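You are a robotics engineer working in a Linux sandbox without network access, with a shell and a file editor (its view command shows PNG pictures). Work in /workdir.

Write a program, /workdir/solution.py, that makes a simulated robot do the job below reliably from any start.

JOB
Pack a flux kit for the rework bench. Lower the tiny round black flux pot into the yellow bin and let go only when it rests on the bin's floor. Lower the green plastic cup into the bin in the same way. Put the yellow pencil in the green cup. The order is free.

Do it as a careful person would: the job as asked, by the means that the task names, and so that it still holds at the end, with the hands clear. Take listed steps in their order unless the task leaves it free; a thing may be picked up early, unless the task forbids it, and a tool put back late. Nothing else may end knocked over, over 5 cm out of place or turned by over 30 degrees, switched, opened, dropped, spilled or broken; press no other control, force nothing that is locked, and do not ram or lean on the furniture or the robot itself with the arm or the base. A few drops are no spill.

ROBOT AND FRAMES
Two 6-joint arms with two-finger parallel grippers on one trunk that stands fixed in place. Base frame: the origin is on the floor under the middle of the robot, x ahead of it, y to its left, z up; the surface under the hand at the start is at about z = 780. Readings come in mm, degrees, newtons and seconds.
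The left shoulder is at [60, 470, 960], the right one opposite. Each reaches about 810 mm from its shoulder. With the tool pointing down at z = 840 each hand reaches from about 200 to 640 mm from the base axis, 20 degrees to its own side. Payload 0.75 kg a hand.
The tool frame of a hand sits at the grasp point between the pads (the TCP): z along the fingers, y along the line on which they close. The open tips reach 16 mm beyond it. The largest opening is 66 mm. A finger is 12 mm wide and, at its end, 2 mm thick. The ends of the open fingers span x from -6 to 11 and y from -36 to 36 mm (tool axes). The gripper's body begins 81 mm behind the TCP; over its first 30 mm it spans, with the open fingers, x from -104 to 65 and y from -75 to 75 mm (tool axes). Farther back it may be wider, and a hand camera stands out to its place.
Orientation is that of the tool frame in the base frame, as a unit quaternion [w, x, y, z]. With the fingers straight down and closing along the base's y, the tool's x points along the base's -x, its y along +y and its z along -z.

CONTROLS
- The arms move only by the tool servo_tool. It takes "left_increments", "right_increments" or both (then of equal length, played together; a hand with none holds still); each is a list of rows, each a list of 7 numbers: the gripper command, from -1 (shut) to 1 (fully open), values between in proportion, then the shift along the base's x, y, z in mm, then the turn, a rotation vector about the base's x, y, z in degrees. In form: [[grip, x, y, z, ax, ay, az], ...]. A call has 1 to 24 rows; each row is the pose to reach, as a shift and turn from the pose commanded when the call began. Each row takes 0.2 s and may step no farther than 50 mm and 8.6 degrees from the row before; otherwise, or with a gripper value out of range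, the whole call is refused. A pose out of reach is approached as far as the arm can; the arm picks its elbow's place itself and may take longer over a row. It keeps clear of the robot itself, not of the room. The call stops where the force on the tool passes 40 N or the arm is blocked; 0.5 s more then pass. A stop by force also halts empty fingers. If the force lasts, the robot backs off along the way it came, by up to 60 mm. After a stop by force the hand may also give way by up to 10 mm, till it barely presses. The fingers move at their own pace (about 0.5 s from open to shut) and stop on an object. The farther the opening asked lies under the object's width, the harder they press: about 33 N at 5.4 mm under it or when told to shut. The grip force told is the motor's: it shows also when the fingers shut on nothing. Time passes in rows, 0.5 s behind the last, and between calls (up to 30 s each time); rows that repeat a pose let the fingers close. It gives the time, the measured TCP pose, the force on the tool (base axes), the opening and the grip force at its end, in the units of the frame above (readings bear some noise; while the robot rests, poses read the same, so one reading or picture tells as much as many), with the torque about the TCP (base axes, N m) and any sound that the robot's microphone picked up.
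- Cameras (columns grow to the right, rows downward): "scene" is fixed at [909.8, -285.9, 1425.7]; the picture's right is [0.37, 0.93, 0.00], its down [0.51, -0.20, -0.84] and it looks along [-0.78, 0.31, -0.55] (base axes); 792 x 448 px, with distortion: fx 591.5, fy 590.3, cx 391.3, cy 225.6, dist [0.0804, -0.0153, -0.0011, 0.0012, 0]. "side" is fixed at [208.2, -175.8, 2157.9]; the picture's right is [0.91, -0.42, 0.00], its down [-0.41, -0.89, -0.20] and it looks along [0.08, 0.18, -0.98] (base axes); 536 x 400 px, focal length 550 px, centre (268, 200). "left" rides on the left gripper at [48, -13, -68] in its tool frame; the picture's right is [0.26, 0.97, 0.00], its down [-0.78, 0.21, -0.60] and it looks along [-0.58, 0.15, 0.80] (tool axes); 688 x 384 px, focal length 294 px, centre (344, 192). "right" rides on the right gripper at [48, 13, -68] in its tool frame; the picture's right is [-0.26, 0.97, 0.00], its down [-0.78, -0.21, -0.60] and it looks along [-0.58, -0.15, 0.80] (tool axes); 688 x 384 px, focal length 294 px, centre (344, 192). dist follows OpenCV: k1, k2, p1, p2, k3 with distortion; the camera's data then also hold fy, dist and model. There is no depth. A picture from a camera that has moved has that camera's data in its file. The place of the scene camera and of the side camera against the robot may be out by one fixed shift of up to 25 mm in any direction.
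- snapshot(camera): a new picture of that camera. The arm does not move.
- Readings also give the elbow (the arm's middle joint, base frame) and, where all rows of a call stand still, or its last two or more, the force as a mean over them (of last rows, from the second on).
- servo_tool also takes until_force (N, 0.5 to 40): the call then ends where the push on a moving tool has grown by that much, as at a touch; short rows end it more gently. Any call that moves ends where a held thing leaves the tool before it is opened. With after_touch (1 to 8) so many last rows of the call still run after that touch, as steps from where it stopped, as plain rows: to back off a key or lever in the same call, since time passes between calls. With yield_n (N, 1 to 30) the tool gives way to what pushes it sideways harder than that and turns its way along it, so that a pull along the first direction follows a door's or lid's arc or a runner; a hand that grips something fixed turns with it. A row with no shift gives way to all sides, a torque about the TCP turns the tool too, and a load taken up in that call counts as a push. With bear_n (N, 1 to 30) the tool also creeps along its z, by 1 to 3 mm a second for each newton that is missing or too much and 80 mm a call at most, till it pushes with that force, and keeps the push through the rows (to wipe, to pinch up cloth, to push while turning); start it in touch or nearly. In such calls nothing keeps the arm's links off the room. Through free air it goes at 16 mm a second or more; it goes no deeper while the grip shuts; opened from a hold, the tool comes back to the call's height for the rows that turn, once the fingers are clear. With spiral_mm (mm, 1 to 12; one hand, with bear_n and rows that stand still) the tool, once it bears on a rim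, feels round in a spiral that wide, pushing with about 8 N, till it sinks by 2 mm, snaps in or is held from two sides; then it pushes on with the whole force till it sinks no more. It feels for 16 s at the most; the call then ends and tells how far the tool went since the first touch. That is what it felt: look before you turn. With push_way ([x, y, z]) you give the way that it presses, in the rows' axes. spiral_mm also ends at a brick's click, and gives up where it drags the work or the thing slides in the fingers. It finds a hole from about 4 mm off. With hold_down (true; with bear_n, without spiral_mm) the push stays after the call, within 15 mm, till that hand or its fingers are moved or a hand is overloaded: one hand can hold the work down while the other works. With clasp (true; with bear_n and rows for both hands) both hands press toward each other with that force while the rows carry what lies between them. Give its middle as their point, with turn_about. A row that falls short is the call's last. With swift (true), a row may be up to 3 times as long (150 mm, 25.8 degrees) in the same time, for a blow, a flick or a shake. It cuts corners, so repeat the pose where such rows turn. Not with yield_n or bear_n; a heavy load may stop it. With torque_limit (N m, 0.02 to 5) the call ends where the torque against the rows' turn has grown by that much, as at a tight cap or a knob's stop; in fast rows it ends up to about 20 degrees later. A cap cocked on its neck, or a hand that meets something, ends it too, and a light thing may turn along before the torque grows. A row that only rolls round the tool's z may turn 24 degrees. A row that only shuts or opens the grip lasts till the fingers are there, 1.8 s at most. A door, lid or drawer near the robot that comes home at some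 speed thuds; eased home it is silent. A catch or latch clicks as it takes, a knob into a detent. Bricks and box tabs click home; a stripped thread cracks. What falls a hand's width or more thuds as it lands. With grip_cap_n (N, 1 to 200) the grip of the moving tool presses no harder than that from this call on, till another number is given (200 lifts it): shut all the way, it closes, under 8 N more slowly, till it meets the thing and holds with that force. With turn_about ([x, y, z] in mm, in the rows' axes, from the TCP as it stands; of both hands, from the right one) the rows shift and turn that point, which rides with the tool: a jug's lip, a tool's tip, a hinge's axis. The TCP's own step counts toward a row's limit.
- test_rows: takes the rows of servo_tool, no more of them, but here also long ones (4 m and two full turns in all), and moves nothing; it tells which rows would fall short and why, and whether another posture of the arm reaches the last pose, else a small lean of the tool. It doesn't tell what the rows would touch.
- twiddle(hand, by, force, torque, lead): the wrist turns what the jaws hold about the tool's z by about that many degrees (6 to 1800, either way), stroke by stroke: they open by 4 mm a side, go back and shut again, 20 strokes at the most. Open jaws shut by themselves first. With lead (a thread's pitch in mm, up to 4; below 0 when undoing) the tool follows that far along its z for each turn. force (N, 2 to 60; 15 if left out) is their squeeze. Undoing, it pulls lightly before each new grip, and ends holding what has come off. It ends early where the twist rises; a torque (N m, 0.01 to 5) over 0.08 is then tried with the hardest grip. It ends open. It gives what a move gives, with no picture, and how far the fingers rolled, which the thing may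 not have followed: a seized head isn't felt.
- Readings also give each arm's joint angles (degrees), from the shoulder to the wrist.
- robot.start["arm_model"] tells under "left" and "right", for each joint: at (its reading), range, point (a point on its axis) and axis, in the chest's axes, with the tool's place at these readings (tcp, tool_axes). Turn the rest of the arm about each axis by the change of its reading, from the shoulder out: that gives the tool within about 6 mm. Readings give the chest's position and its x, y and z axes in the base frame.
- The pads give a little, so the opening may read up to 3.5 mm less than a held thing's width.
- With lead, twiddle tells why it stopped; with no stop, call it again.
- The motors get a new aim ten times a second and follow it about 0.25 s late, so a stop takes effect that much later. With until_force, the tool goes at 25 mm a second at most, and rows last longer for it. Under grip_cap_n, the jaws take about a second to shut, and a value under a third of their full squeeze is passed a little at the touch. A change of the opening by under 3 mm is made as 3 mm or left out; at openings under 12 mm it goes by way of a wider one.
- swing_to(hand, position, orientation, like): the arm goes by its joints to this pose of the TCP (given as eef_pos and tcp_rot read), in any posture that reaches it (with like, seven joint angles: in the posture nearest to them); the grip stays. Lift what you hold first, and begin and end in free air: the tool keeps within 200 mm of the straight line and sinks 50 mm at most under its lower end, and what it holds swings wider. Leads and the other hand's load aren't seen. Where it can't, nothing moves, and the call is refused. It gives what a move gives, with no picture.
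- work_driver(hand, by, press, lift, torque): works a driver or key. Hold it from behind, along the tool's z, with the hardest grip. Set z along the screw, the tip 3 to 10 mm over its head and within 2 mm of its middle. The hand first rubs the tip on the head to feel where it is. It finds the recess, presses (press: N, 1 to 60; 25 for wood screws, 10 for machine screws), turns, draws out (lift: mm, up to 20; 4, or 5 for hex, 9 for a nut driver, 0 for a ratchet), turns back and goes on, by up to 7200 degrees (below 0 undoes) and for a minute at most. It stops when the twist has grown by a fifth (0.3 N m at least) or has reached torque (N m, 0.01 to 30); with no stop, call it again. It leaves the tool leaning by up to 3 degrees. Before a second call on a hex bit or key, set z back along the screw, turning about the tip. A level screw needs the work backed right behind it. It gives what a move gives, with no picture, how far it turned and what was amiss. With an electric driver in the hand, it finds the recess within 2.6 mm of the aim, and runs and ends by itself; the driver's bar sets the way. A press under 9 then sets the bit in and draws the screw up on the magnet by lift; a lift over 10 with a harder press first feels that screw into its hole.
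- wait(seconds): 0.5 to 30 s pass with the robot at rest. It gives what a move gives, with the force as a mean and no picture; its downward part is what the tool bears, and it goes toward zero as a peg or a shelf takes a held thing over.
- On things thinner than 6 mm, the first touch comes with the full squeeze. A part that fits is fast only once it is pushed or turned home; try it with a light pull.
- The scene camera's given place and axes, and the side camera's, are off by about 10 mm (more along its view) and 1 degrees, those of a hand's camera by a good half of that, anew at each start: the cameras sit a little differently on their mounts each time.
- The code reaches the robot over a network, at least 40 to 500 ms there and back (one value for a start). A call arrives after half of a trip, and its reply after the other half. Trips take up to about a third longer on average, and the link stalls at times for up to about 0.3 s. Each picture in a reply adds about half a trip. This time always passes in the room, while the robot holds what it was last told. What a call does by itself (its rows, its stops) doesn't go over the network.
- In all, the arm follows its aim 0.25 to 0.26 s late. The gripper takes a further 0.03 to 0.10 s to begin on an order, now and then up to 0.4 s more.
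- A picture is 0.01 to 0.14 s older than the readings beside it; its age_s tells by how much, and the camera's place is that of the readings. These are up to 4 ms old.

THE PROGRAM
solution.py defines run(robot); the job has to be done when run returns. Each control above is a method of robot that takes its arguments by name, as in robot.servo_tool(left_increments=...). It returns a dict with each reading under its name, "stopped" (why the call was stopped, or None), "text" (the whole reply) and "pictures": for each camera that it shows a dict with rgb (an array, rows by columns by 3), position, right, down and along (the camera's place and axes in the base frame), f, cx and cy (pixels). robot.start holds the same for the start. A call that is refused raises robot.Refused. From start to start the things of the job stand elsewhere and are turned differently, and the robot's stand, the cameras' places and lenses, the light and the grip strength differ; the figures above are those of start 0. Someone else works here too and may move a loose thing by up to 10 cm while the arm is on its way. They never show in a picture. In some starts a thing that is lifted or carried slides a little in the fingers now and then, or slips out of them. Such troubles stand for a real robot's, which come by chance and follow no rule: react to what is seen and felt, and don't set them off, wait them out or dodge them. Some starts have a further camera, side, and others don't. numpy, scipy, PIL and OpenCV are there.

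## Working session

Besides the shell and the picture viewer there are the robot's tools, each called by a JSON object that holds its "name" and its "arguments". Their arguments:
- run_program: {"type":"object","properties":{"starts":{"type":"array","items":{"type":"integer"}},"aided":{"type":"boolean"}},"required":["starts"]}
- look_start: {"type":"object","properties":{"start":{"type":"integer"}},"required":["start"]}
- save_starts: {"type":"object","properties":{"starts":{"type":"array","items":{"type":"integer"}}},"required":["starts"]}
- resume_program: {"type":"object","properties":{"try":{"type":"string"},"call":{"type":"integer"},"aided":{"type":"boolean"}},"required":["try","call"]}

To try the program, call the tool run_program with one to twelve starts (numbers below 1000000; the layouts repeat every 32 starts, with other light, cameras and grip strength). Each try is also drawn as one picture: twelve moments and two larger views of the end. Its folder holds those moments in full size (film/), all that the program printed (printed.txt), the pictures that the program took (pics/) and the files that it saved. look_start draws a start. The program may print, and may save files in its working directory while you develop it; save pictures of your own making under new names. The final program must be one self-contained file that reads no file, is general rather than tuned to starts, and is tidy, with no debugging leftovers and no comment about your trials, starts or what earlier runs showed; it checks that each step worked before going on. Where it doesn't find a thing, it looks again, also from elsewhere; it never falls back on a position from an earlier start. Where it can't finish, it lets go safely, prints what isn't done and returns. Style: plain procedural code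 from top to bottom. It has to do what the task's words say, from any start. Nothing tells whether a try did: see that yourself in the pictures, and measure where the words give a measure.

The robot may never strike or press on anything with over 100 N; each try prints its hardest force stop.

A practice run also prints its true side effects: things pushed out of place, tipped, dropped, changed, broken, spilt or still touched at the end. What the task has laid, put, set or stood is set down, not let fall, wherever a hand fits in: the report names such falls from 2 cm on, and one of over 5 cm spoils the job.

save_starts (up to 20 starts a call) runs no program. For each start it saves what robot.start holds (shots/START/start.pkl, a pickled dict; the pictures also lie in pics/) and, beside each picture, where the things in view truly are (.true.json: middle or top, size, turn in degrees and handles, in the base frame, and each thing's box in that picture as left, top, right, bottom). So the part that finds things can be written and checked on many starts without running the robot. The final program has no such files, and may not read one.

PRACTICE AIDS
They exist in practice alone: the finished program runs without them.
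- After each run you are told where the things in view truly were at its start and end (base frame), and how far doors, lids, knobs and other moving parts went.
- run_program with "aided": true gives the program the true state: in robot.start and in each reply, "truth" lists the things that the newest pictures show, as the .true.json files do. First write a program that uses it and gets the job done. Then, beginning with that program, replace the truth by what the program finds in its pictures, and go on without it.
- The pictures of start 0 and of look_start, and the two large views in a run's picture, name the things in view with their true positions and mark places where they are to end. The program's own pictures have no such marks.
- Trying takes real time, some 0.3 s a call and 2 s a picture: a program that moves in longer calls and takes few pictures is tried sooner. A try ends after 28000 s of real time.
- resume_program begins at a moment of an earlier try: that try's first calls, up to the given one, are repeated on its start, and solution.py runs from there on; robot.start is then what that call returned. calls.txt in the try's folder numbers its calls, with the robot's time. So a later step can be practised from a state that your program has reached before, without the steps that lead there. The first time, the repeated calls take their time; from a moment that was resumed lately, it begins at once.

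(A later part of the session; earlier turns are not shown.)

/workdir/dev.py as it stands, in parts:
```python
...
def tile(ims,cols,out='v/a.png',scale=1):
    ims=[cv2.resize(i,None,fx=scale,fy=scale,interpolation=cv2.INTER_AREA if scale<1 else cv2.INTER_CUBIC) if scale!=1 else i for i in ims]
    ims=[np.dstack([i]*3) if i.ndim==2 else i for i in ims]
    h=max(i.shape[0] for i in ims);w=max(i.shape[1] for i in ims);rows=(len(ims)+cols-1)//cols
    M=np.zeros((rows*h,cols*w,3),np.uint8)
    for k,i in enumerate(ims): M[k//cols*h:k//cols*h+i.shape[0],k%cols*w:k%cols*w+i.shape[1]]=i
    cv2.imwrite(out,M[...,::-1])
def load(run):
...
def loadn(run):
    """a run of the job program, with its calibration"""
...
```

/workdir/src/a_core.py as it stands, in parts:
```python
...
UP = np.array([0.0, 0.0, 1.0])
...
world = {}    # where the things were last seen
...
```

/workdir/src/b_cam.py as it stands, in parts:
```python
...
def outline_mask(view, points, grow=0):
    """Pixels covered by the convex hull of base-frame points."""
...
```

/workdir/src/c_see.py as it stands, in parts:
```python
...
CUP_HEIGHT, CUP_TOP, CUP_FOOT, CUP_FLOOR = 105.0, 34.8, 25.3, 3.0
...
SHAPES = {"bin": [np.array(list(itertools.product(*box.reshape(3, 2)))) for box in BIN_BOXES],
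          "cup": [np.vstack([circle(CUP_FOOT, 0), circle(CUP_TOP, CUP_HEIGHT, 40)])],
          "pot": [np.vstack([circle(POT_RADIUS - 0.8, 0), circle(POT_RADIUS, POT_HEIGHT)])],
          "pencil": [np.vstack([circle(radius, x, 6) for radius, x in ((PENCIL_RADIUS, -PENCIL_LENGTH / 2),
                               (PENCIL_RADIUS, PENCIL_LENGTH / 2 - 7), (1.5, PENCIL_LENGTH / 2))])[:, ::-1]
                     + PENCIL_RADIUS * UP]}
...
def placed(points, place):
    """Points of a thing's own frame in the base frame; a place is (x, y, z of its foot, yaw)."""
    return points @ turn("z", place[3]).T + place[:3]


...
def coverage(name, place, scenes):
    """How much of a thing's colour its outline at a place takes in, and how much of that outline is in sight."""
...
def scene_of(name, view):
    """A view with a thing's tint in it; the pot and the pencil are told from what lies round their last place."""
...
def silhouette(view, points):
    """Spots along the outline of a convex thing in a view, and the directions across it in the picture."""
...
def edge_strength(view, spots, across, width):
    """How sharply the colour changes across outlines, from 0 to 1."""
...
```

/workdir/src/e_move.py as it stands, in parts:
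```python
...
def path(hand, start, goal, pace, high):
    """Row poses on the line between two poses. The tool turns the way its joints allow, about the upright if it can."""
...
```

{"name": "run_program", "arguments": {"starts": [100,97,79,69,99,101,102,103,104,105,106,107], "aided": true}}

```text
start 100: the program ran to its end; ended at 449 s after 269 calls; force stops 0; side effects: none; picture: runs/023_start100/film.png
truly, at the start (base frame, mm): flux pot middle [361.0, -214.0, 789.0], turned 133.0 degrees; parts bin middle [447.0, -23.0, 843.0], turned -88.0 degrees; plastic cup middle [404.0, 150.0, 833.0], turned -63.0 degrees; pencil middle [369.0, 305.0, 784.0], turned -54.0 degrees; glue box middle [420.0, -368.0, 789.0], turned -90.0 degrees
truly, at the end (base frame, mm): flux pot middle [432.0, 24.0, 793.0], turned 85.0 degrees; parts bin middle [447.0, -23.0, 843.0], turned -88.0 degrees; plastic cup middle [490.0, -32.0, 837.0], turned 4.0 degrees; pencil middle [492.0, -30.0, 824.0], turned -67.0 degrees; glue box middle [420.0, -368.0, 789.0], turned -90.0 degrees
truly, parts that move: top gift box lid turns from 0 (shut) to 150 (open) degrees: -0 at the start, -0 to -0 on the way, -0 at the end; middle gift box lid turns from 0 (shut) to 150 (open) degrees: -0 at the start, -0 to -0 on the way, -0 at the end; test jig erase button slides from 0 (shut) to 2 (open) mm: -0 at the start, -0 to -0 on the way, -0 at the end; test jig test button slides from 0 (shut) to 2 (open) mm: -0 at the start, -0 to -0 on the way, -0 at the end; test jig flash button slides from 0 (shut) to 2 (open) mm: -0 at the start, -0 to -0 on the way, -0 at the end; test jig clamp turns from 0 (shut) to 100 (open) degrees: -0 at the start, -0 to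 -0 on the way, -0 at the end; test jig power switch slides from 0 (shut) to 12 (open) mm: 0 at the start, 0 to 0 on the way, 0 at the end; second part of the holed strap turns from -40 (shut) to 40 (open) degrees: 0.4 at the start, 0.4 to 0.4 on the way, 0.4 at the end
The flux kit is packed.

start 97: the program ran to its end; ended at 423 s after 293 calls; force stops 0; side effects: none; picture: runs/023_start97/film.png
truly, at the start (base frame, mm): flux pot middle [505.0, -410.0, 789.0], turned 106.0 degrees; parts bin middle [372.0, -121.0, 843.0], turned -140.0 degrees; plastic cup middle [389.0, 97.0, 833.0], turned 180.0 degrees; pencil middle [355.0, 288.0, 784.0], turned -123.0 degrees
truly, at the end (base frame, mm): flux pot middle [399.0, -104.0, 793.0], turned -149.0 degrees; parts bin middle [372.0, -121.0, 843.0], turned -140.0 degrees; plastic cup middle [333.0, -82.0, 837.0], turned -66.0 degrees; pencil middle [335.0, -84.0, 824.0], turned -164.0 degrees; glue box middle [370.0, -418.0, 789.0], turned -90.0 degrees; test jig power switch middle [595.0, 391.0, 827.0], slid to 0.0 (shut 0.0, open 12.0)
truly, parts that move: top gift box lid turns from 0 (shut) to 150 (open) degrees: -0 at the start, -0 to -0 on the way, -0 at the end; test jig power switch slides from 0 (shut) to 12 (open) mm: 0 at the start, 0 to 0 on the way, 0 at the end; middle gift box lid turns from 0 (shut) to 150 (open) degrees: -0 at the start, -0 to -0 on the way, -0 at the end; bottom gift box lid turns from 0 (shut) to 150 (open) degrees: -0 at the start, -0 to -0 on the way, -0 at the end; test jig test button slides from 0 (shut) to 2 (open) mm: -0 at the start, -0 to -0 on the way, -0 at the end; test jig erase button slides from 0 (shut) to 2 (open)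 mm: -0 at the start, -0 to -0 on the way, -0 at the end; test jig flash button slides from 0 (shut) to 2 (open) mm: -0 at the start, -0 to -0 on the way, -0 at the end; test jig clamp turns from 0 (shut) to 100 (open) degrees: -0 at the start, -0 to -0 on the way, -0 at the end
The flux kit is packed.

start 79: the program ran to its end; ended at 496 s after 344 calls; force stops 0; side effects: none; picture: runs/023_start79/film.png
truly, at the start (base frame, mm): flux pot middle [454.0, -287.0, 789.0], turned 96.0 degrees; parts bin middle [383.0, -145.0, 843.0], turned -95.0 degrees; plastic cup middle [346.0, 133.0, 833.0], turned 130.0 degrees; pencil middle [482.0, 117.0, 784.0], turned -2.0 degrees; glue box middle [370.0, -418.0, 789.0], turned -90.0 degrees
truly, at the end (base frame, mm): flux pot middle [384.0, -188.0, 793.0], turned -110.0 degrees; parts bin middle [383.0, -145.0, 843.0], turned -95.0 degrees; plastic cup middle [421.0, -141.0, 837.0], turned 52.0 degrees; pencil middle [422.0, -142.0, 824.0], turned 125.0 degrees; glue box middle [370.0, -418.0, 789.0], turned -90.0 degrees; test jig power switch middle [595.0, 391.0, 827.0], slid to 0.0 (shut 0.0, open 12.0)
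truly, parts that move: test jig power switch slides from 0 (shut) to 12 (open) mm: 0 at the start, 0 to 0 on the way, 0 at the end; top gift box lid turns from 0 (shut) to 150 (open) degrees: -0 at the start, -0 to -0 on the way, -0 at the end; middle gift box lid turns from 0 (shut) to 150 (open) degrees: -0 at the start, -0 to -0 on the way, -0 at the end; bottom gift box lid turns from 0 (shut) to 150 (open) degrees: -0 at the start, -0 to -0 on the way, -0 at the end; test jig test button slides from 0 (shut) to 2 (open) mm: -0 at the start, -0 to -0 on the way, -0 at the end; test jig erase button slides from 0 (shut) to 2 (open) mm: -0 at the start, -0 to -0 on the way, -0 at the end; test jig clamp turns from 0 (shut) to 100 (open) degrees: -0 at the start, -0 to -0 on the way, -0 at the end; test jig flash button slides from 0 (shut) to 2 (open) mm: -0 at the start, -0 to -0 on the way, -0 at the end
The flux kit is packed.

start 69: the program ran to its end; ended at 437 s after 281 calls; force stops 0; side effects: none; picture: runs/023_start69/film.png
truly, at the start (base frame, mm): flux pot middle [456.0, -379.0, 789.0], turned -22.0 degrees; parts bin middle [355.0, -133.0, 843.0], turned -173.0 degrees; plastic cup middle [350.0, 90.0, 833.0], turned -20.0 degrees; pencil middle [256.0, 325.0, 784.0], turned 137.0 degrees; glue box middle [320.0, -418.0, 789.0], turned -90.0 degrees; build list middle [560.0, -7.0, 780.0], its own corners [[518.0, 105.0, 780.0], [489.0, -103.0, 780.0], [603.0, -119.0, 780.0], [632.0, 89.0, 780.0]], 100% lying open; antistatic brush middle [569.0, -325.0, 786.0], turned 0.0 degrees; top gift box lid middle [732.0, -195.0, 945.0], turned to -0.0 degrees (shut 0.0, open 150.0); circuit board middle [540.0, -400.0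, 790.0], turned -90.0 degrees; open watch head middle [540.0, -400.0, 789.0], turned -90.0 degrees; top gift box middle [735.0, -196.0, 918.0], turned -96.0 degrees
truly, at the end (base frame, mm): flux pot middle [388.0, -133.0, 793.0], turned -114.0 degrees; parts bin middle [355.0, -133.0, 843.0], turned -173.0 degrees; plastic cup middle [348.0, -78.0, 837.0], turned 73.0 degrees; pencil middle [349.0, -79.0, 824.0], turned 148.0 degrees; glue box middle [320.0, -418.0, 789.0], turned -90.0 degrees; test jig power switch middle [545.0, 391.0, 827.0], slid to 0.0 (shut 0.0, open 12.0); circuit board middle [535.0, -455.0, 790.0], turned -55.0 degrees; open watch head middle [535.0, -455.0, 789.0], turned -90.0 degrees; case back middle [530.0, -520.0, 785.0], turned -90.0 degrees; circuit board middle [540.0, -400.0, 790.0], turned -90.0 degrees; open watch head middle [540.0, -400.0, 789.0], turned -90.0 degrees; smudged case back middle [530.0, -568.0, 785.0], turned -90.0 degrees; test jig flash button middle [584.0, 429.0, 821.0], slid to -0.0 (shut 0.0, open 2.0); test jig test button middle [584.0, 385.0, 821.0], slid to -0.0 (shut 0.0, open 2.0)
truly, parts that move: top gift box lid turns from 0 (shut) to 150 (open) degrees: -0 at the start, -0 to -0 on the way, -0 at the end; middle gift box lid turns from 0 (shut) to 150 (open) degrees: -0 at the start, -0 to -0 on the way, -0 at the end; bottom gift box lid turns from 0 (shut) to 150 (open) degrees: -0 at the start, -0 to -0 on the way, -0 at the end; first part of the holed strap turns from -40 (shut) to 40 (open) degrees: 0.3 at the start, 0.3 to 0.3 on the way, 0.3 at the end; test jig power switch slides from 0 (shut) to 12 (open) mm: 0 at the start, 0 to 0 on the way, 0 at the end; test jig test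 button slides from 0 (shut) to 2 (open) mm: -0 at the start, -0 to -0 on the way, -0 at the end; test jig erase button slides from 0 (shut) to 2 (open) mm: -0 at the start, -0 to -0 on the way, -0 at the end; test jig flash button slides from 0 (shut) to 2 (open) mm: -0 at the start, -0 to -0 on the way, -0 at the end
The flux kit is packed.

start 99: the program ran to its end; ended at 448 s after 268 calls; force stops 0; side effects: none; picture: runs/023_start99/film.png
truly, at the start (base frame, mm): flux pot middle [320.0, -306.0, 789.0], turned 156.0 degrees; parts bin middle [415.0, -122.0, 843.0], turned 159.0 degrees; plastic cup middle [438.0, 100.0, 833.0], turned 49.0 degrees; pencil middle [303.0, 350.0, 784.0], turned 57.0 degrees; glue box middle [370.0, -418.0, 789.0], turned -90.0 degrees; test jig power switch middle [595.0, 391.0, 827.0], slid to 0.0 (shut 0.0, open 12.0)
truly, at the end (base frame, mm): flux pot middle [440.0, -136.0, 793.0], turned 7.0 degrees; parts bin middle [415.0, -122.0, 843.0], turned 159.0 degrees; plastic cup middle [434.0, -68.0, 837.0], turned 104.0 degrees; pencil middle [444.0, -81.0, 831.0], turned -46.0 degrees; glue box middle [370.0, -418.0, 789.0], turned -90.0 degrees; test jig power switch middle [595.0, 391.0, 827.0], slid to 0.0 (shut 0.0, open 12.0)
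truly, parts that move: test jig power switch slides from 0 (shut) to 12 (open) mm: 0 at the start, 0 to 0 on the way, 0 at the end; top gift box lid turns from 0 (shut) to 150 (open) degrees: -0 at the start, -0 to -0 on the way, -0 at the end; middle gift box lid turns from 0 (shut) to 150 (open) degrees: -0 at the start, -0 to -0 on the way, -0 at the end; bottom gift box lid turns from 0 (shut) to 150 (open) degrees: -0 at the start, -0 to -0 on the way, -0 at the end; test jig test button slides from 0 (shut) to 2 (open) mm: -0 at the start, -0 to -0 on the way, -0 at the end; test jig erase button slides from 0 (shut) to 2 (open) mm: -0 at the start, -0 to -0 on the way, -0 at the end; test jig flash button slides from 0 (shut) to 2 (open) mm: -0 at the start, -0 to -0 on the way, -0 at the end; test jig clamp turns from 0 (shut) to 100 (open) degrees: -0 at the start, -0 to -0 on the way, -0 at the end
The flux kit is packed.

start 101: the program ran to its end; ended at 503 s after 346 calls; force stops 0; side effects: none; picture: runs/023_start101/film.png
truly, at the start (base frame, mm): flux pot middle [456.0, -379.0, 789.0], turned -22.0 degrees; parts bin middle [355.0, -133.0, 843.0], turned -173.0 degrees; plastic cup middle [350.0, 90.0, 833.0], turned -20.0 degrees; pencil middle [256.0, 325.0, 784.0], turned 137.0 degrees; glue box middle [320.0, -418.0, 789.0], turned -90.0 degrees; antistatic brush middle [569.0, -325.0, 786.0], turned 0.0 degrees; build list middle [560.0, -7.0, 780.0], its own corners [[518.0, 105.0, 780.0], [489.0, -103.0, 780.0], [603.0, -119.0, 780.0], [632.0, 89.0, 780.0]], 100% lying open; circuit board middle [540.0, -400.0, 790.0], turned -90.0 degrees; open watch head middle [540.0, -400.0, 789.0], turned -90.0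 degrees; top gift box lid middle [732.0, -195.0, 945.0], turned to -0.0 degrees (shut 0.0, open 150.0)
truly, at the end (base frame, mm): flux pot middle [390.0, -130.0, 793.0], turned 23.0 degrees; parts bin middle [355.0, -133.0, 843.0], turned -173.0 degrees; plastic cup middle [346.0, -79.0, 837.0], turned 73.0 degrees; pencil middle [344.0, -79.0, 824.0], turned 58.0 degrees; glue box middle [320.0, -418.0, 789.0], turned -90.0 degrees; test jig power switch middle [545.0, 391.0, 827.0], slid to 0.0 (shut 0.0, open 12.0); circuit board middle [535.0, -455.0, 790.0], turned -55.0 degrees; open watch head middle [535.0, -455.0, 789.0], turned -90.0 degrees; case back middle [530.0, -520.0, 785.0], turned -90.0 degrees; circuit board middle [540.0, -400.0, 790.0], turned -90.0 degrees; open watch head middle [540.0, -400.0, 789.0], turned -90.0 degrees; smudged case back middle [530.0, -568.0, 785.0], turned -90.0 degrees; test jig flash button middle [584.0, 429.0, 821.0], slid to -0.0 (shut 0.0, open 2.0); test jig test button middle [584.0, 385.0, 821.0], slid to -0.0 (shut 0.0, open 2.0)
truly, parts that move: top gift box lid turns from 0 (shut) to 150 (open) degrees: -0 at the start, -0 to -0 on the way, -0 at the end; test jig power switch slides from 0 (shut) to 12 (open) mm: 0 at the start, 0 to 0 on the way, 0 at the end; test jig flash button slides from 0 (shut) to 2 (open) mm: -0 at the start, -0 to -0 on the way, -0 at the end; test jig test button slides from 0 (shut) to 2 (open) mm: -0 at the start, -0 to -0 on the way, -0 at the end; middle gift box lid turns from 0 (shut) to 150 (open) degrees: -0 at the start, -0 to -0 on the way, -0 at the end; bottom gift box lid turns from 0 (shut) to 150 (open) degrees: -0 at the start, -0 to -0 on the way, -0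 at the end; first part of the holed strap turns from -40 (shut) to 40 (open) degrees: 0.3 at the start, 0.3 to 0.3 on the way, 0.3 at the end; test jig erase button slides from 0 (shut) to 2 (open) mm: -0 at the start, -0 to -0 on the way, -0 at the end
The flux kit is packed.

start 102: the program ran to its end; ended at 497 s after 348 calls; force stops 0; side effects: none; picture: runs/023_start102/film.png
truly, at the start (base frame, mm): flux pot middle [313.0, -256.0, 789.0], turned -45.0 degrees; parts bin middle [304.0, -102.0, 843.0], turned -1.0 degrees; plastic cup middle [292.0, 91.0, 833.0], turned 44.0 degrees; pencil middle [249.0, 331.0, 784.0], turned 112.0 degrees; test jig power switch middle [545.0, 341.0, 827.0], slid to 0.0 (shut 0.0, open 12.0); test jig erase button middle [584.0, 291.0, 821.0], slid to -0.0 (shut 0.0, open 2.0); test jig test button middle [584.0, 335.0, 821.0], slid to -0.0 (shut 0.0, open 2.0); build list middle [560.0, -57.0, 780.0], its own corners [[518.0, 55.0, 780.0], [489.0, -153.0, 780.0], [603.0, -169.0, 780.0], [632.0, 39.0, 780.0]], 100% lying open; test jig flash button middle [584.0, 379.0, 821.0], slid to -0.0 (shut 0.0, open 2.0); test jig middle [615.0, 335.0, 809.0], turned -90.0 degrees
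truly, at the end (base frame, mm): flux pot middle [400.0, -104.0, 793.0], turned -159.0 degrees; parts bin middle [356.0, -88.0, 843.0], turned 0.0 degrees; plastic cup middle [355.0, -55.0, 837.0], turned 88.0 degrees; pencil middle [355.0, -54.0, 824.0], turned -116.0 degrees; glue box middle [320.0, -468.0, 789.0], turned -90.0 degrees; test jig power switch middle [545.0, 341.0, 827.0], slid to 0.0 (shut 0.0, open 12.0); open watch head middle [540.0, -450.0, 789.0], turned -90.0 degrees; test jig flash button middle [584.0, 379.0, 821.0], slid to -0.0 (shut 0.0, open 2.0); charger power switch middle [537.0, 649.0, 817.0], slid to 0.0 (shut 0.0, open 12.0); charger middle [565.0, 565.0, 797.0], turned -90.0 degrees; test jig test button middle [584.0, 335.0, 821.0], slid to -0.0 (shut 0.0, open 2.0)
truly, parts that move: test jig power switch slides from 0 (shut) to 12 (open) mm: 0 at the start, 0 to 0 on the way, 0 at the end; test jig erase button slides from 0 (shut) to 2 (open) mm: -0 at the start, -0 to -0 on the way, -0 at the end; test jig test button slides from 0 (shut) to 2 (open) mm: -0 at the start, -0 to -0 on the way, -0 at the end; test jig flash button slides from 0 (shut) to 2 (open) mm: -0 at the start, -0 to -0 on the way, -0 at the end; charger power switch slides from 0 (shut) to 12 (open) mm: 0 at the start, 0 to 0 on the way, 0 at the end; top gift box lid turns from 0 (shut) to 150 (open) degrees: -0 at the start, -0 to -0 on the way, -0 at the end; bottom gift box lid turns from 0 (shut) to 150 (open) degrees: -0 at the start, -0 to -0 on the way, -0 at the end; first part of the holed strap turns from -40 (shut) to 40 (open) degrees: 0.3 at the start, 0.3 to 0.3 on the way, 0.3 at the end
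The flux kit is packed.

start 103: the program ran to its end; ended at 662 s after 419 calls; force stops 0; side effects: none; picture: runs/023_start103/film.png
truly, at the start (base frame, mm): flux pot middle [454.0, -302.0, 789.0], turned -141.0 degrees; parts bin middle [409.0, -85.0, 843.0], turned -8.0 degrees; plastic cup middle [358.0, 148.0, 833.0], turned -63.0 degrees; pencil middle [470.0, 269.0, 784.0], turned -128.0 degrees; test jig power switch middle [595.0, 391.0, 827.0], slid to 0.0 (shut 0.0, open 12.0)
truly, at the end (base frame, mm): flux pot middle [437.0, -106.0, 793.0], turned 68.0 degrees; parts bin middle [409.0, -85.0, 843.0], turned -8.0 degrees; plastic cup middle [419.0, -35.0, 837.0], turned -16.0 degrees; pencil middle [421.0, -35.0, 824.0], turned -118.0 degrees; glue box middle [370.0, -418.0, 789.0], turned -90.0 degrees; test jig power switch middle [595.0, 391.0, 827.0], slid to 0.0 (shut 0.0, open 12.0)
truly, parts that move: test jig power switch slides from 0 (shut) to 12 (open) mm: 0 at the start, 0 to 0 on the way, 0 at the end; top gift box lid turns from 0 (shut) to 150 (open) degrees: -0 at the start, -0 to -0 on the way, -0 at the end; middle gift box lid turns from 0 (shut) to 150 (open) degrees: -0 at the start, -0 to -0 on the way, -0 at the end; bottom gift box lid turns from 0 (shut) to 150 (open) degrees: -0 at the start, -0 to -0 on the way, -0 at the end; test jig test button slides from 0 (shut) to 2 (open) mm: -0 at the start, -0 to -0 on the way, -0 at the end; test jig erase button slides from 0 (shut) to 2 (open) mm: -0 at the start, -0 to -0 on the way, -0 at the end; test jig flash button slides from 0 (shut) to 2 (open) mm: -0 at the start, -0 to -0 on the way, -0 at the end; test jig clamp turns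 from 0 (shut) to 100 (open) degrees: -0 at the start, -0 to -0 on the way, -0 at the end
The flux kit is packed.

start 104: the program ran to its end; ended at 607 s after 372 calls; force stops 0; side effects: none; picture: runs/023_start104/film.png
truly, at the start (base frame, mm): flux pot middle [388.0, -273.0, 789.0], turned 138.0 degrees; parts bin middle [426.0, -96.0, 843.0], turned 170.0 degrees; plastic cup middle [370.0, 156.0, 833.0], turned 65.0 degrees; pencil middle [480.0, 226.0, 784.0], turned -36.0 degrees
truly, at the end (base frame, mm): flux pot middle [523.0, -139.0, 793.0], turned 34.0 degrees; parts bin middle [479.0, -127.0, 843.0], turned 171.0 degrees; plastic cup middle [491.0, -86.0, 837.0], turned 110.0 degrees; pencil middle [491.0, -86.0, 824.0], turned 84.0 degrees; glue box middle [420.0, -418.0, 789.0], turned -90.0 degrees
truly, parts that move: top gift box lid turns from 0 (shut) to 150 (open) degrees: -0 at the start, -0 to -0 on the way, -0 at the end; middle gift box lid turns from 0 (shut) to 150 (open) degrees: -0 at the start, -0 to -0 on the way, -0 at the end; bottom gift box lid turns from 0 (shut) to 150 (open) degrees: -0 at the start, -0 to -0 on the way, -0 at the end; test jig power switch slides from 0 (shut) to 12 (open) mm: 0 at the start, 0 to 0 on the way, 0 at the end; test jig test button slides from 0 (shut) to 2 (open) mm: -0 at the start, -0 to -0 on the way, -0 at the end; test jig erase button slides from 0 (shut) to 2 (open) mm: -0 at the start, -0 to -0 on the way, -0 at the end; test jig flash button slides from 0 (shut) to 2 (open) mm: -0 at the start, -0 to -0 on the way, -0 at the end; test jig clamp turns from 0 (shut) to 100 (open) degrees: -0 at the start, -0 to -0 on the way, -0 at the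 end
The flux kit is packed.

start 105: the program ran to its end; ended at 465 s after 297 calls; force stops 0; side effects: none; picture: runs/023_start105/film.png
truly, at the start (base frame, mm): flux pot middle [336.0, -320.0, 789.0], turned -13.0 degrees; parts bin middle [372.0, -111.0, 843.0], turned 19.0 degrees; plastic cup middle [464.0, 248.0, 833.0], turned 65.0 degrees; pencil middle [321.0, 217.0, 784.0], turned -108.0 degrees
truly, at the end (base frame, mm): flux pot middle [406.0, -115.0, 793.0], turned -167.0 degrees; parts bin middle [372.0, -111.0, 843.0], turned 19.0 degrees; plastic cup middle [363.0, -143.0, 837.0], turned 91.0 degrees; pencil middle [362.0, -142.0, 824.0], turned -127.0 degrees; glue box middle [370.0, -418.0, 789.0], turned -90.0 degrees; circuit board middle [585.0, -455.0, 790.0], turned -55.0 degrees
truly, parts that move: top gift box lid turns from 0 (shut) to 150 (open) degrees: -0 at the start, -0 to -0 on the way, -0 at the end; test jig power switch slides from 0 (shut) to 12 (open) mm: 0 at the start, 0 to 0 on the way, 0 at the end; bottom gift box lid turns from 0 (shut) to 150 (open) degrees: -0 at the start, -0 to -0 on the way, -0 at the end; test jig test button slides from 0 (shut) to 2 (open) mm: -0 at the start, -0 to -0 on the way, -0 at the end; test jig erase button slides from 0 (shut) to 2 (open) mm: -0 at the start, -0 to -0 on the way, -0 at the end; test jig flash button slides from 0 (shut) to 2 (open) mm: -0 at the start, -0 to -0 on the way, -0 at the end; test jig clamp turns from 0 (shut) to 100 (open) degrees: -0 at the start, -0 to -0 on the way, -0 at the end; charger power switch slides from 0 (shut) to 12 (open) mm: 0 at the start, 0 to 0 on the way, 0 at the end
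The flux kit is packed.

start 106: the program ran to its end; ended at 445 s after 275 calls; force stops 0; side effects: none; picture: runs/023_start106/film.png
truly, at the start (base frame, mm): flux pot middle [254.0, -275.0, 789.0], turned -112.0 degrees; parts bin middle [322.0, -91.0, 843.0], turned 75.0 degrees; plastic cup middle [324.0, 89.0, 833.0], turned 96.0 degrees; pencil middle [353.0, 262.0, 784.0], turned -145.0 degrees; glue box middle [320.0, -418.0, 789.0], turned -90.0 degrees; test jig power switch middle [545.0, 391.0, 827.0], slid to 0.0 (shut 0.0, open 12.0); test jig erase button middle [584.0, 341.0, 821.0], slid to -0.0 (shut 0.0, open 2.0); build list middle [560.0, -7.0, 780.0], its own corners [[518.0, 105.0, 780.0], [489.0, -103.0, 780.0], [603.0, -119.0, 780.0], [632.0, 89.0, 780.0]], 100% lying open; test jig test button middle [584.0, 385.0, 821.0], slid to -0.0 (shut 0.0, open 2.0)
truly, at the end (base frame, mm): flux pot middle [329.0, -127.0, 793.0], turned -23.0 degrees; parts bin middle [322.0, -91.0, 843.0], turned 75.0 degrees; plastic cup middle [279.0, -99.0, 837.0], turned -121.0 degrees; pencil middle [280.0, -98.0, 824.0], turned -154.0 degrees; glue box middle [320.0, -418.0, 789.0], turned -90.0 degrees; test jig power switch middle [545.0, 391.0, 827.0], slid to 0.0 (shut 0.0, open 12.0); circuit board middle [535.0, -455.0, 790.0], turned -55.0 degrees; open watch head middle [535.0, -455.0, 789.0], turned -90.0 degrees; case back middle [530.0, -520.0, 785.0], turned -90.0 degrees; circuit board middle [540.0, -400.0, 790.0], turned -90.0 degrees; open watch head middle [540.0, -400.0, 789.0], turned -90.0 degrees; smudged case back middle [530.0, -568.0, 785.0], turned -90.0 degrees; test jig flash button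 middle [584.0, 429.0, 821.0], slid to -0.0 (shut 0.0, open 2.0)
truly, parts that move: test jig power switch slides from 0 (shut) to 12 (open) mm: 0 at the start, 0 to 0 on the way, 0 at the end; test jig erase button slides from 0 (shut) to 2 (open) mm: -0 at the start, -0 to -0 on the way, -0 at the end; test jig test button slides from 0 (shut) to 2 (open) mm: -0 at the start, -0 to -0 on the way, -0 at the end; test jig flash button slides from 0 (shut) to 2 (open) mm: -0 at the start, -0 to -0 on the way, -0 at the end; top gift box lid turns from 0 (shut) to 150 (open) degrees: -0 at the start, -0 to -0 on the way, -0 at the end; middle gift box lid turns from 0 (shut) to 150 (open) degrees: -0 at the start, -0 to -0 on the way, -0 at the end; bottom gift box lid turns from 0 (shut) to 150 (open) degrees: -0 at the start, -0 to -0 on the way, -0 at the end; first part of the holed strap turns from -40 (shut) to 40 (open) degrees: 0.3 at the start, 0.3 to 0.3 on the way, 0.3 at the end
The flux kit is packed.

start 107: the program ran to its end; ended at 524 s after 343 calls; force stops 0; side effects: none; picture: runs/023_start107/film.png
truly, at the start (base frame, mm): flux pot middle [244.0, -286.0, 789.0], turned 100.0 degrees; parts bin middle [331.0, -31.0, 843.0], turned -83.0 degrees; plastic cup middle [351.0, 143.0, 833.0], turned 64.0 degrees; pencil middle [453.0, 235.0, 784.0], turned 42.0 degrees; glue box middle [320.0, -418.0, 789.0], turned -90.0 degrees; build list middle [560.0, -7.0, 780.0], its own corners [[518.0, 105.0, 780.0], [489.0, -103.0, 780.0], [603.0, -119.0, 780.0], [632.0, 89.0, 780.0]], 100% lying open
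truly, at the end (base frame, mm): flux pot middle [340.0, -64.0, 793.0], turned -153.0 degrees; parts bin middle [331.0, -31.0, 843.0], turned -83.0 degrees; plastic cup middle [280.0, -55.0, 837.0], turned 77.0 degrees; pencil middle [277.0, -54.0, 824.0], turned 63.0 degrees; glue box middle [320.0, -418.0, 789.0], turned -90.0 degrees; circuit board middle [535.0, -455.0, 790.0], turned -55.0 degrees; open watch head middle [535.0, -455.0, 789.0], turned -90.0 degrees; case back middle [530.0, -520.0, 785.0], turned -90.0 degrees; circuit board middle [540.0, -400.0, 790.0], turned -90.0 degrees; open watch head middle [540.0, -400.0, 789.0], turned -90.0 degrees; smudged case back middle [530.0, -568.0, 785.0], turned -90.0 degrees; test jig flash button middle [584.0, 429.0, 821.0], slid to -0.0 (shut 0.0, open 2.0)
truly, parts that move: test jig power switch slides from 0 (shut) to 12 (open) mm: 0 at the start, 0 to 0 on the way, 0 at the end; test jig flash button slides from 0 (shut) to 2 (open) mm: -0 at the start, -0 to -0 on the way, -0 at the end; test jig test button slides from 0 (shut) to 2 (open) mm: -0 at the start, -0 to -0 on the way, -0 at the end; test jig erase button slides from 0 (shut) to 2 (open) mm: -0 at the start, -0 to -0 on the way, -0 at the end; top gift box lid turns from 0 (shut) to 150 (open) degrees: -0 at the start, -0 to -0 on the way, -0 at the end; middle gift box lid turns from 0 (shut) to 150 (open) degrees: -0 at the start, -0 to -0 on the way, -0 at the end; bottom gift box lid turns from 0 (shut) to 150 (open) degrees: -0 at the start, -0 to -0 on the way, -0 at the end; test jig clamp turns from 0 (shut) to 100 (open) degrees: -0 at the start, -0 to -0 on the way, -0 at the end
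The flux kit is packed.
```

```bash
cd /workdir; python ev.py '023_*' | grep -v "calib" | cut -c1-200; cat > t61.py <<'EOF'
from dev import *
import os
for run in sorted(glob.glob('/workdir/runs/'+sys.argv[1])):
    E=pickle.load(open(run+'/end.pkl','rb'))
    a=lambda e:round(float(np.degrees(np.arctan2(*(np.array(e[1])-e[0])[[0,2]]))))
    print(os.path.basename(run),[(a(n['a'][1]),a(n['r'])) for n in E['notes'] if n['f']=='fit_held_pencil'])
EOF
python t61.py '023_*'
```

```text
023_start100
  213 pack_cup/take/set_gap: cup in hand [30. 24. 38.]->[29. 28. 36.] tilt 2->8 gap 5.0
023_start101
  142 pack_pencil/take/approach/lower: pencil [256, 325, 784]->[268, 264, 784] yaw 137->128 tilt 0->0
  145 FAIL fit_edges ['pencil', 'view32'] 
  151 FAIL look_for ['pencil'] 
  155 FAIL look_for ['pencil'] 
  190 FAIL set_down ['left', 'fn'] 
  193 FAIL lower ['left'] 
  194 pack_pencil/move_pencil/set_down/lower STOP stopped in row 3 (left hand): the held thing left the tool; the commanded pose is now the measured one
  194 ['heard: thud']
  194 pack_pencil/move_pencil/set_down/lower: pencil [321, 261, 939]->[352, 262, 784] yaw -139->-140 tilt 0->120
  195 FAIL travel ['left'] 
  236 pack_pencil/take/rise: pencil in hand [-12.  -4.  38.]->[-6. -4. 41.] tilt 115->106 gap 6.3
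  294 pack_cup/take/rise: cup in hand [ 13. -30.  43.]->[ 13. -29.  49.] tilt 8->8 gap 2.6
023_start102
  63 pack_pot/take/approach/travel: bin [304, -102, 843]->[356, -88, 843] yaw -1->0 tilt 0->0
  65 FAIL check_bin ['right'] 
  67 bin_has_moved None
023_start103
  85 pack_pot/take/set_gap: pot [454, -302, 789]->[452, -305, 789] yaw -141->-141 tilt 0->0
  163 FAIL put_in_cup ['left'] 
  179 FAIL fit_edges ['cup', 'view35'] 
  195 FAIL fit_edges ['cup', 'view38'] 
  211 FAIL fit_edges ['cup', 'view41'] 
  227 FAIL fit_edges ['cup', 'view44'] 
  257 FAIL is_packed ['pencil'] 
  261 FAIL pencil_in_cup ['view48'] 
  266 FAIL pencil_in_cup ['view49'] 
  269 FAIL pencil_in_cup ['view50'] 
023_start104
  68 pack_pot/take/approach/lower: bin [427, -97, 843]->[479, -127, 843] yaw 170->171 tilt 0->0
  75 FAIL check_bin ['right'] 
  77 bin_has_moved None
  218 pack_pencil/move_pencil/set_down/let_go/rise: pencil [479, 277, 784]->[475, 278, 784] yaw -80->-79 tilt 0->0
023_start105
  77 pack_pot/take/approach/lower: pot [336, -320, 789]->[339, -390, 789] yaw -13->-21 tilt 0->0
  80 FAIL fit_edges ['pot', 'view22'] 
023_start106
023_start107
  188 pack_pencil/move_pencil/set_down/let_go/rise: pencil [462, 254, 784]->[459, 254, 784] yaw -80->-79 tilt 0->0
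  288 pack_cup/take/set_gap: cup in hand [ 15. -26.  48.]->[ 11. -29.  47.] tilt 0->4 gap 2.8
023_start69
  71 pack_pot/take/approach/look: pot [456, -379, 789]->[495, -289, 789] yaw -22->-26 tilt 0->0
  73 FAIL fit_edges ['pot', 'view20'] 
  75 FAIL look_for ['pot'] 
  104 pack_pot/take/set_gap: pot [495, -289, 789]->[492, -289, 789] yaw -26->-26 tilt 0->1
023_start79
  191 pack_pencil/move_pencil/set_down/let_go/rise: pencil [480, 123, 784]->[476, 124, 784] yaw -79->-78 tilt 0->0
023_start97
  72 pack_pot/take/approach/look: pot [505, -410, 789]->[502, -354, 789] yaw 106->106 tilt 0->0
  74 FAIL fit_edges ['pot', 'view20'] 
  233 pack_cup/take/lower h=0 err [-3.  -1.2 -4.7]
023_start99
  255 pack_cup/set_down/let_go/set_gap: cup [444, -71, 839]->[433, -69, 838] yaw 84->107 tilt 7->2
023_start100 [(-45, -45)]
023_start101 [(-40, -40)]
023_start102 [(-40, -40)]
023_start103 [(-50, -50), (-50, -50), (-50, -50), (-50, -50), (-45, -45)]
023_start104 [(-40, -40)]
023_start105 [(-40, -40)]
023_start106 [(-40, -40)]
023_start107 [(-40, -40)]
023_start69 [(50, 50)]
023_start79 [(-40, -40)]
023_start97 [(-40, -40)]
023_start99 [(-40, -40)]
```

```bash
cd /workdir && cat > t62.py <<'EOF'
from dev import *
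L,E=loadn(sys.argv[1]);N=E['notes'];ims=[]
lo,hi=map(int,sys.argv[2:4])
for n in N:
    if n['f'] in('fit_edges','find') and lo<=n['c0']<hi:
        v=[v for v in views if v['call']==n['c0']-1][0];name=n['a'][0]
        place=np.array(n['a'][1]) if n['f']=='fit_edges' else n['world'][name]
        world.update(n['world'])
        im=v['rgb'].copy()
        m=outline_mask(v,placed(SHAPES[name][0],place))
        cv2.drawContours(im,cv2.findContours(m.astype(np.uint8),cv2.RETR_LIST,cv2.CHAIN_APPROX_NONE)[0],-1,(255,0,0),1)
        p=place
        for step, reach, width in ((1.0, 10, 3.0), (0.3, 5, 1.5)):
            spots, across = silhouette(v, placed(SHAPES[name][0], p))
            shifts = step * np.array(list(itertools.product(*[range(-reach, reach + 1)] * 2, [0])))
            strength = edge_strength(v, spots + shifts[:, None], across, width)
            p = p + np.r_[shifts[strength.argmax()], 0]
        f,s=coverage(name,p,[scene_of(name,v)])
        print(n['c0'],n['f'],place.round(1),n['r'],(p-place).round(1),strength.max().round(2),round(f/max(s,1),2),s,[t['centre'] for k,t in v['truth'].items() if name in k])
        ims.append(im)
tile(ims[:9],3,scale=0.65)
EOF
python t62.py 023_start103 160 360
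```

```text
168 find [358.8 150.3 780.    0. ] True [0. 0. 0. 0.] 0.89 0.96 8082.0 [[358.0, 148.0, 833.0]]
179 fit_edges [358.8 150.3 780.    0. ] None [11.5  5.5  0.   0. ] 0.16 -1.0 693.0 [[358.0, 148.0, 833.0]]
185 find [358.7 150.4 780.    0. ] True [0. 0. 0. 0.] 0.89 0.97 7961.0 [[358.0, 148.0, 833.0]]
195 fit_edges [358.7 150.4 780.    0. ] None [11.5  2.5  0.   0. ] 0.25 -1.0 502.0 [[358.0, 148.0, 833.0]]
201 find [359.  150.1 780.    0. ] True [0.  0.3 0.  0. ] 0.89 0.97 8058.0 [[358.0, 148.0, 833.0]]
211 fit_edges [359.  150.1 780.    0. ] None [11.5  5.4  0.   0. ] 0.22 -1.0 744.0 [[358.0, 148.0, 833.0]]
217 find [358.6 150.4 780.    0. ] True [0.  0.3 0.  0. ] 0.89 0.97 7930.0 [[358.0, 148.0, 833.0]]
227 fit_edges [358.6 150.4 780.    0. ] None [11.5  4.4  0.   0. ] 0.19 -1.0 685.0 [[358.0, 148.0, 833.0]]
261 find [358.8 149.9 780.    0. ] True [0. 0. 0. 0.] 0.93 0.98 15864.0 [[358.0, 148.0, 833.0]]
266 find [358.6 150.  780.    0. ] True [-0.4  0.3  0.   0. ] 0.91 0.97 10511.0 [[358.0, 148.0, 833.0]]
269 find [358.5 150.1 780.    0. ] True [-0.7  0.3  0.   0. ] 0.91 0.95 7120.0 [[358.0, 148.0, 833.0]]
273 find [358.8 150.1 780.    0. ] True [0. 0. 0. 0.] 0.93 0.98 14023.0 [[358.0, 148.0, 833.0]]
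276 find [ 468.7  274.3  780.  -124.8] True [ 0.  -0.9  0.   0. ] 0.8 0.88 783.0 [[468.0, 268.0, 784.0]]
289 fit_edges [ 468.7  274.3  780.  -124.8] [ 467.    271.89  780.   -124.85] [-1.7 -2.4  0.   0. ] 0.8 0.93 1811.0 [[468.0, 268.0, 784.0]]
294 fit_edges [ 468.7  274.3  780.  -124.8] [ 468.08  273.3   780.   -124.85] [-0.6 -1.   0.   0. ] 0.82 0.61 2122.0 [[468.0, 268.0, 784.0]]
313 find [358.5 150.2 780.    0. ] True [0. 0. 0. 0.] 0.89 0.97 8163.0 [[358.0, 148.0, 833.0]]
324 fit_edges [358.5 150.2 780.    0. ] [357.24 150.87 780.     0.  ] [-1.3  0.7  0.   0. ] 0.75 0.88 1241.0 [[358.0, 148.0, 833.0]]
332 fit_edges [357.2 150.9 780.    0. ] [358.24 150.27 780.     0.  ] [ 1.  -0.6  0.   0. ] 0.84 0.95 3629.0 [[358.0, 148.0, 833.0]]
345 find [358.8 150.3 780.    0. ] True [0. 0. 0. 0.] 0.93 0.94 15619.0 [[358.0, 148.0, 833.0]]
348 find [358.8 150.  780.    0. ] True [0.  0.3 0.  0. ] 0.93 0.94 13047.0 [[358.0, 148.0, 833.0]]
358 fit_edges [358.8 150.  780.    0. ] [356.11 149.29 780.     0.  ] [-2.7 -0.7  0.   0. ] 0.86 0.88 23397.0 [[358.0, 148.0, 833.0]]
```

View /workdir/v/a.png

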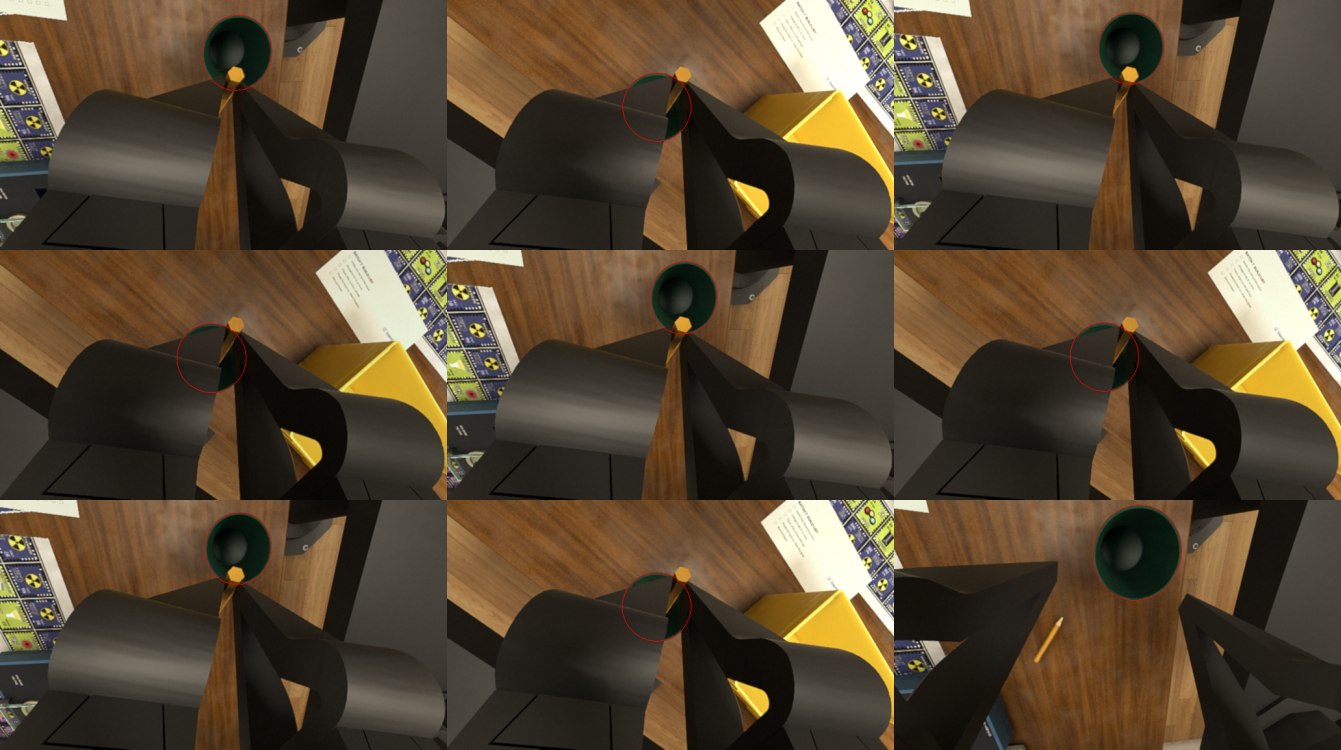

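```bash
cd /workdir && cat > t63.py <<'EOF'
from dev import *
import os
rows=[]
for run in sorted(glob.glob('/workdir/runs/02*')):
    E=pickle.load(open(run+'/end.pkl','rb'));N=E['notes']
    for k,n in enumerate(N):
        if n['f']=='plan_pencil_set':
            sc,R,p=n['r'];ends=np.array(n['a'][1]);cup=n['world']['cup']
            s=(cup[:3]+(CUP_HEIGHT-108)*UP-p)@R-[48,0,-68]
            fe=[m for m in N[k:k+60] if m['f']=='fit_edges']
            d=R@(ends[1]-ends[0]);tip=p+R@ends[1]
            rows.append((round(s[0]/s[2],2),os.path.basename(run),round(np.degrees(np.arctan2(*(ends[1]-ends[0])[[0,2]]))),'lean',round(np.degrees(np.arccos(-d[2]/np.linalg.norm(d)))),'drop',round(tip[2]-cup[2]-3),'score',round(sc,1),fe[0]['r'] is not None if fe else None))
for r in sorted(set(rows),key=lambda r:r[0]): print(*r)
EOF
python t63.py
```

```text
-0.66 023_start103 -50 lean 20 drop 23 score 9.6 False
-0.62 020_start51 -46 lean 20 drop 17 score 14.3 True
-0.61 022_start100 -45 lean 20 drop 20 score 12.0 True
-0.61 021_start71 -50 lean 24 drop 23 score 9.6 True
-0.61 022_start100 -45 lean 20 drop 20 score 11.9 True
-0.61 022_start83 -50 lean 24 drop 23 score 9.5 True
-0.6 020_start40 -40 lean 16 drop 17 score 11.5 True
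-0.57 021_start68 -45 lean 24 drop 20 score 11.9 True
-0.57 020_start41 -40 lean 20 drop 17 score 14.4 True
-0.57 020_start44 -40 lean 20 drop 17 score 14.1 True
-0.56 021_start67 -40 lean 20 drop 17 score 14.2 True
-0.56 020_start42 -40 lean 20 drop 14 score 16.7 True
-0.56 020_start46 -40 lean 20 drop 14 score 16.7 True
-0.56 022_start98 -40 lean 20 drop 14 score 16.6 True
-0.56 021_start70 -40 lean 20 drop 14 score 16.8 True
-0.56 023_start105 -40 lean 20 drop 14 score 16.6 True
-0.56 022_start96 -40 lean 20 drop 14 score 15.7 True
-0.56 023_start100 -45 lean 24 drop 20 score 11.9 True
-0.56 023_start103 -45 lean 24 drop 17 score 14.4 True
-0.55 022_start77 -40 lean 20 drop 14 score 16.8 True
-0.55 023_start97 -40 lean 20 drop 14 score 16.7 True
-0.55 021_start65 -40 lean 20 drop 14 score 16.7 True
-0.55 023_start101 -40 lean 20 drop 17 score 14.3 True
-0.55 021_start73 -40 lean 20 drop 14 score 16.7 True
-0.55 022_start79 -40 lean 20 drop 17 score 14.4 True
-0.55 022_start78 -40 lean 20 drop 14 score 16.5 True
-0.54 021_start72 -40 lean 20 drop 17 score 14.4 True
-0.54 022_start100 -39 lean 20 drop 20 score 12.0 True
-0.52 021_start64 -40 lean 24 drop 14 score 15.1 True
-0.52 023_start79 -40 lean 24 drop 11 score 16.9 True
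-0.52 022_start81 -40 lean 24 drop 14 score 16.6 True
-0.52 023_start99 -40 lean 24 drop 14 score 15.5 True
-0.51 020_start43 -40 lean 24 drop 14 score 16.0 True
-0.51 023_start106 -40 lean 24 drop 14 score 15.5 True
-0.51 022_start75 -40 lean 24 drop 14 score 16.6 True
-0.51 021_start66 -40 lean 24 drop 14 score 15.0 True
-0.51 020_start49 -40 lean 24 drop 14 score 15.9 True
-0.51 023_start107 -40 lean 24 drop 14 score 16.6 True
-0.51 022_start76 -40 lean 24 drop 17 score 14.3 True
-0.51 023_start102 -40 lean 24 drop 14 score 16.5 True
-0.51 021_start74 -40 lean 24 drop 14 score 16.5 True
-0.51 023_start104 -40 lean 24 drop 14 score 16.0 True
-0.51 020_start45 -40 lean 24 drop 14 score 16.5 True
-0.5 020_start47 -40 lean 24 drop 14 score 16.4 True
-0.5 020_start50 -40 lean 24 drop 14 score 16.0 True
-0.5 021_start82 -40 lean 24 drop 14 score 15.5 True
-0.5 020_start48 -40 lean 24 drop 17 score 12.5 True
-0.5 022_start80 -40 lean 24 drop 17 score 13.4 True
-0.5 022_start97 -40 lean 24 drop 14 score 16.5 True
0.04 023_start69 50 lean 24 drop 20 score 9.8 True
0.05 021_start69 50 lean 24 drop 17 score 13.1 True
```

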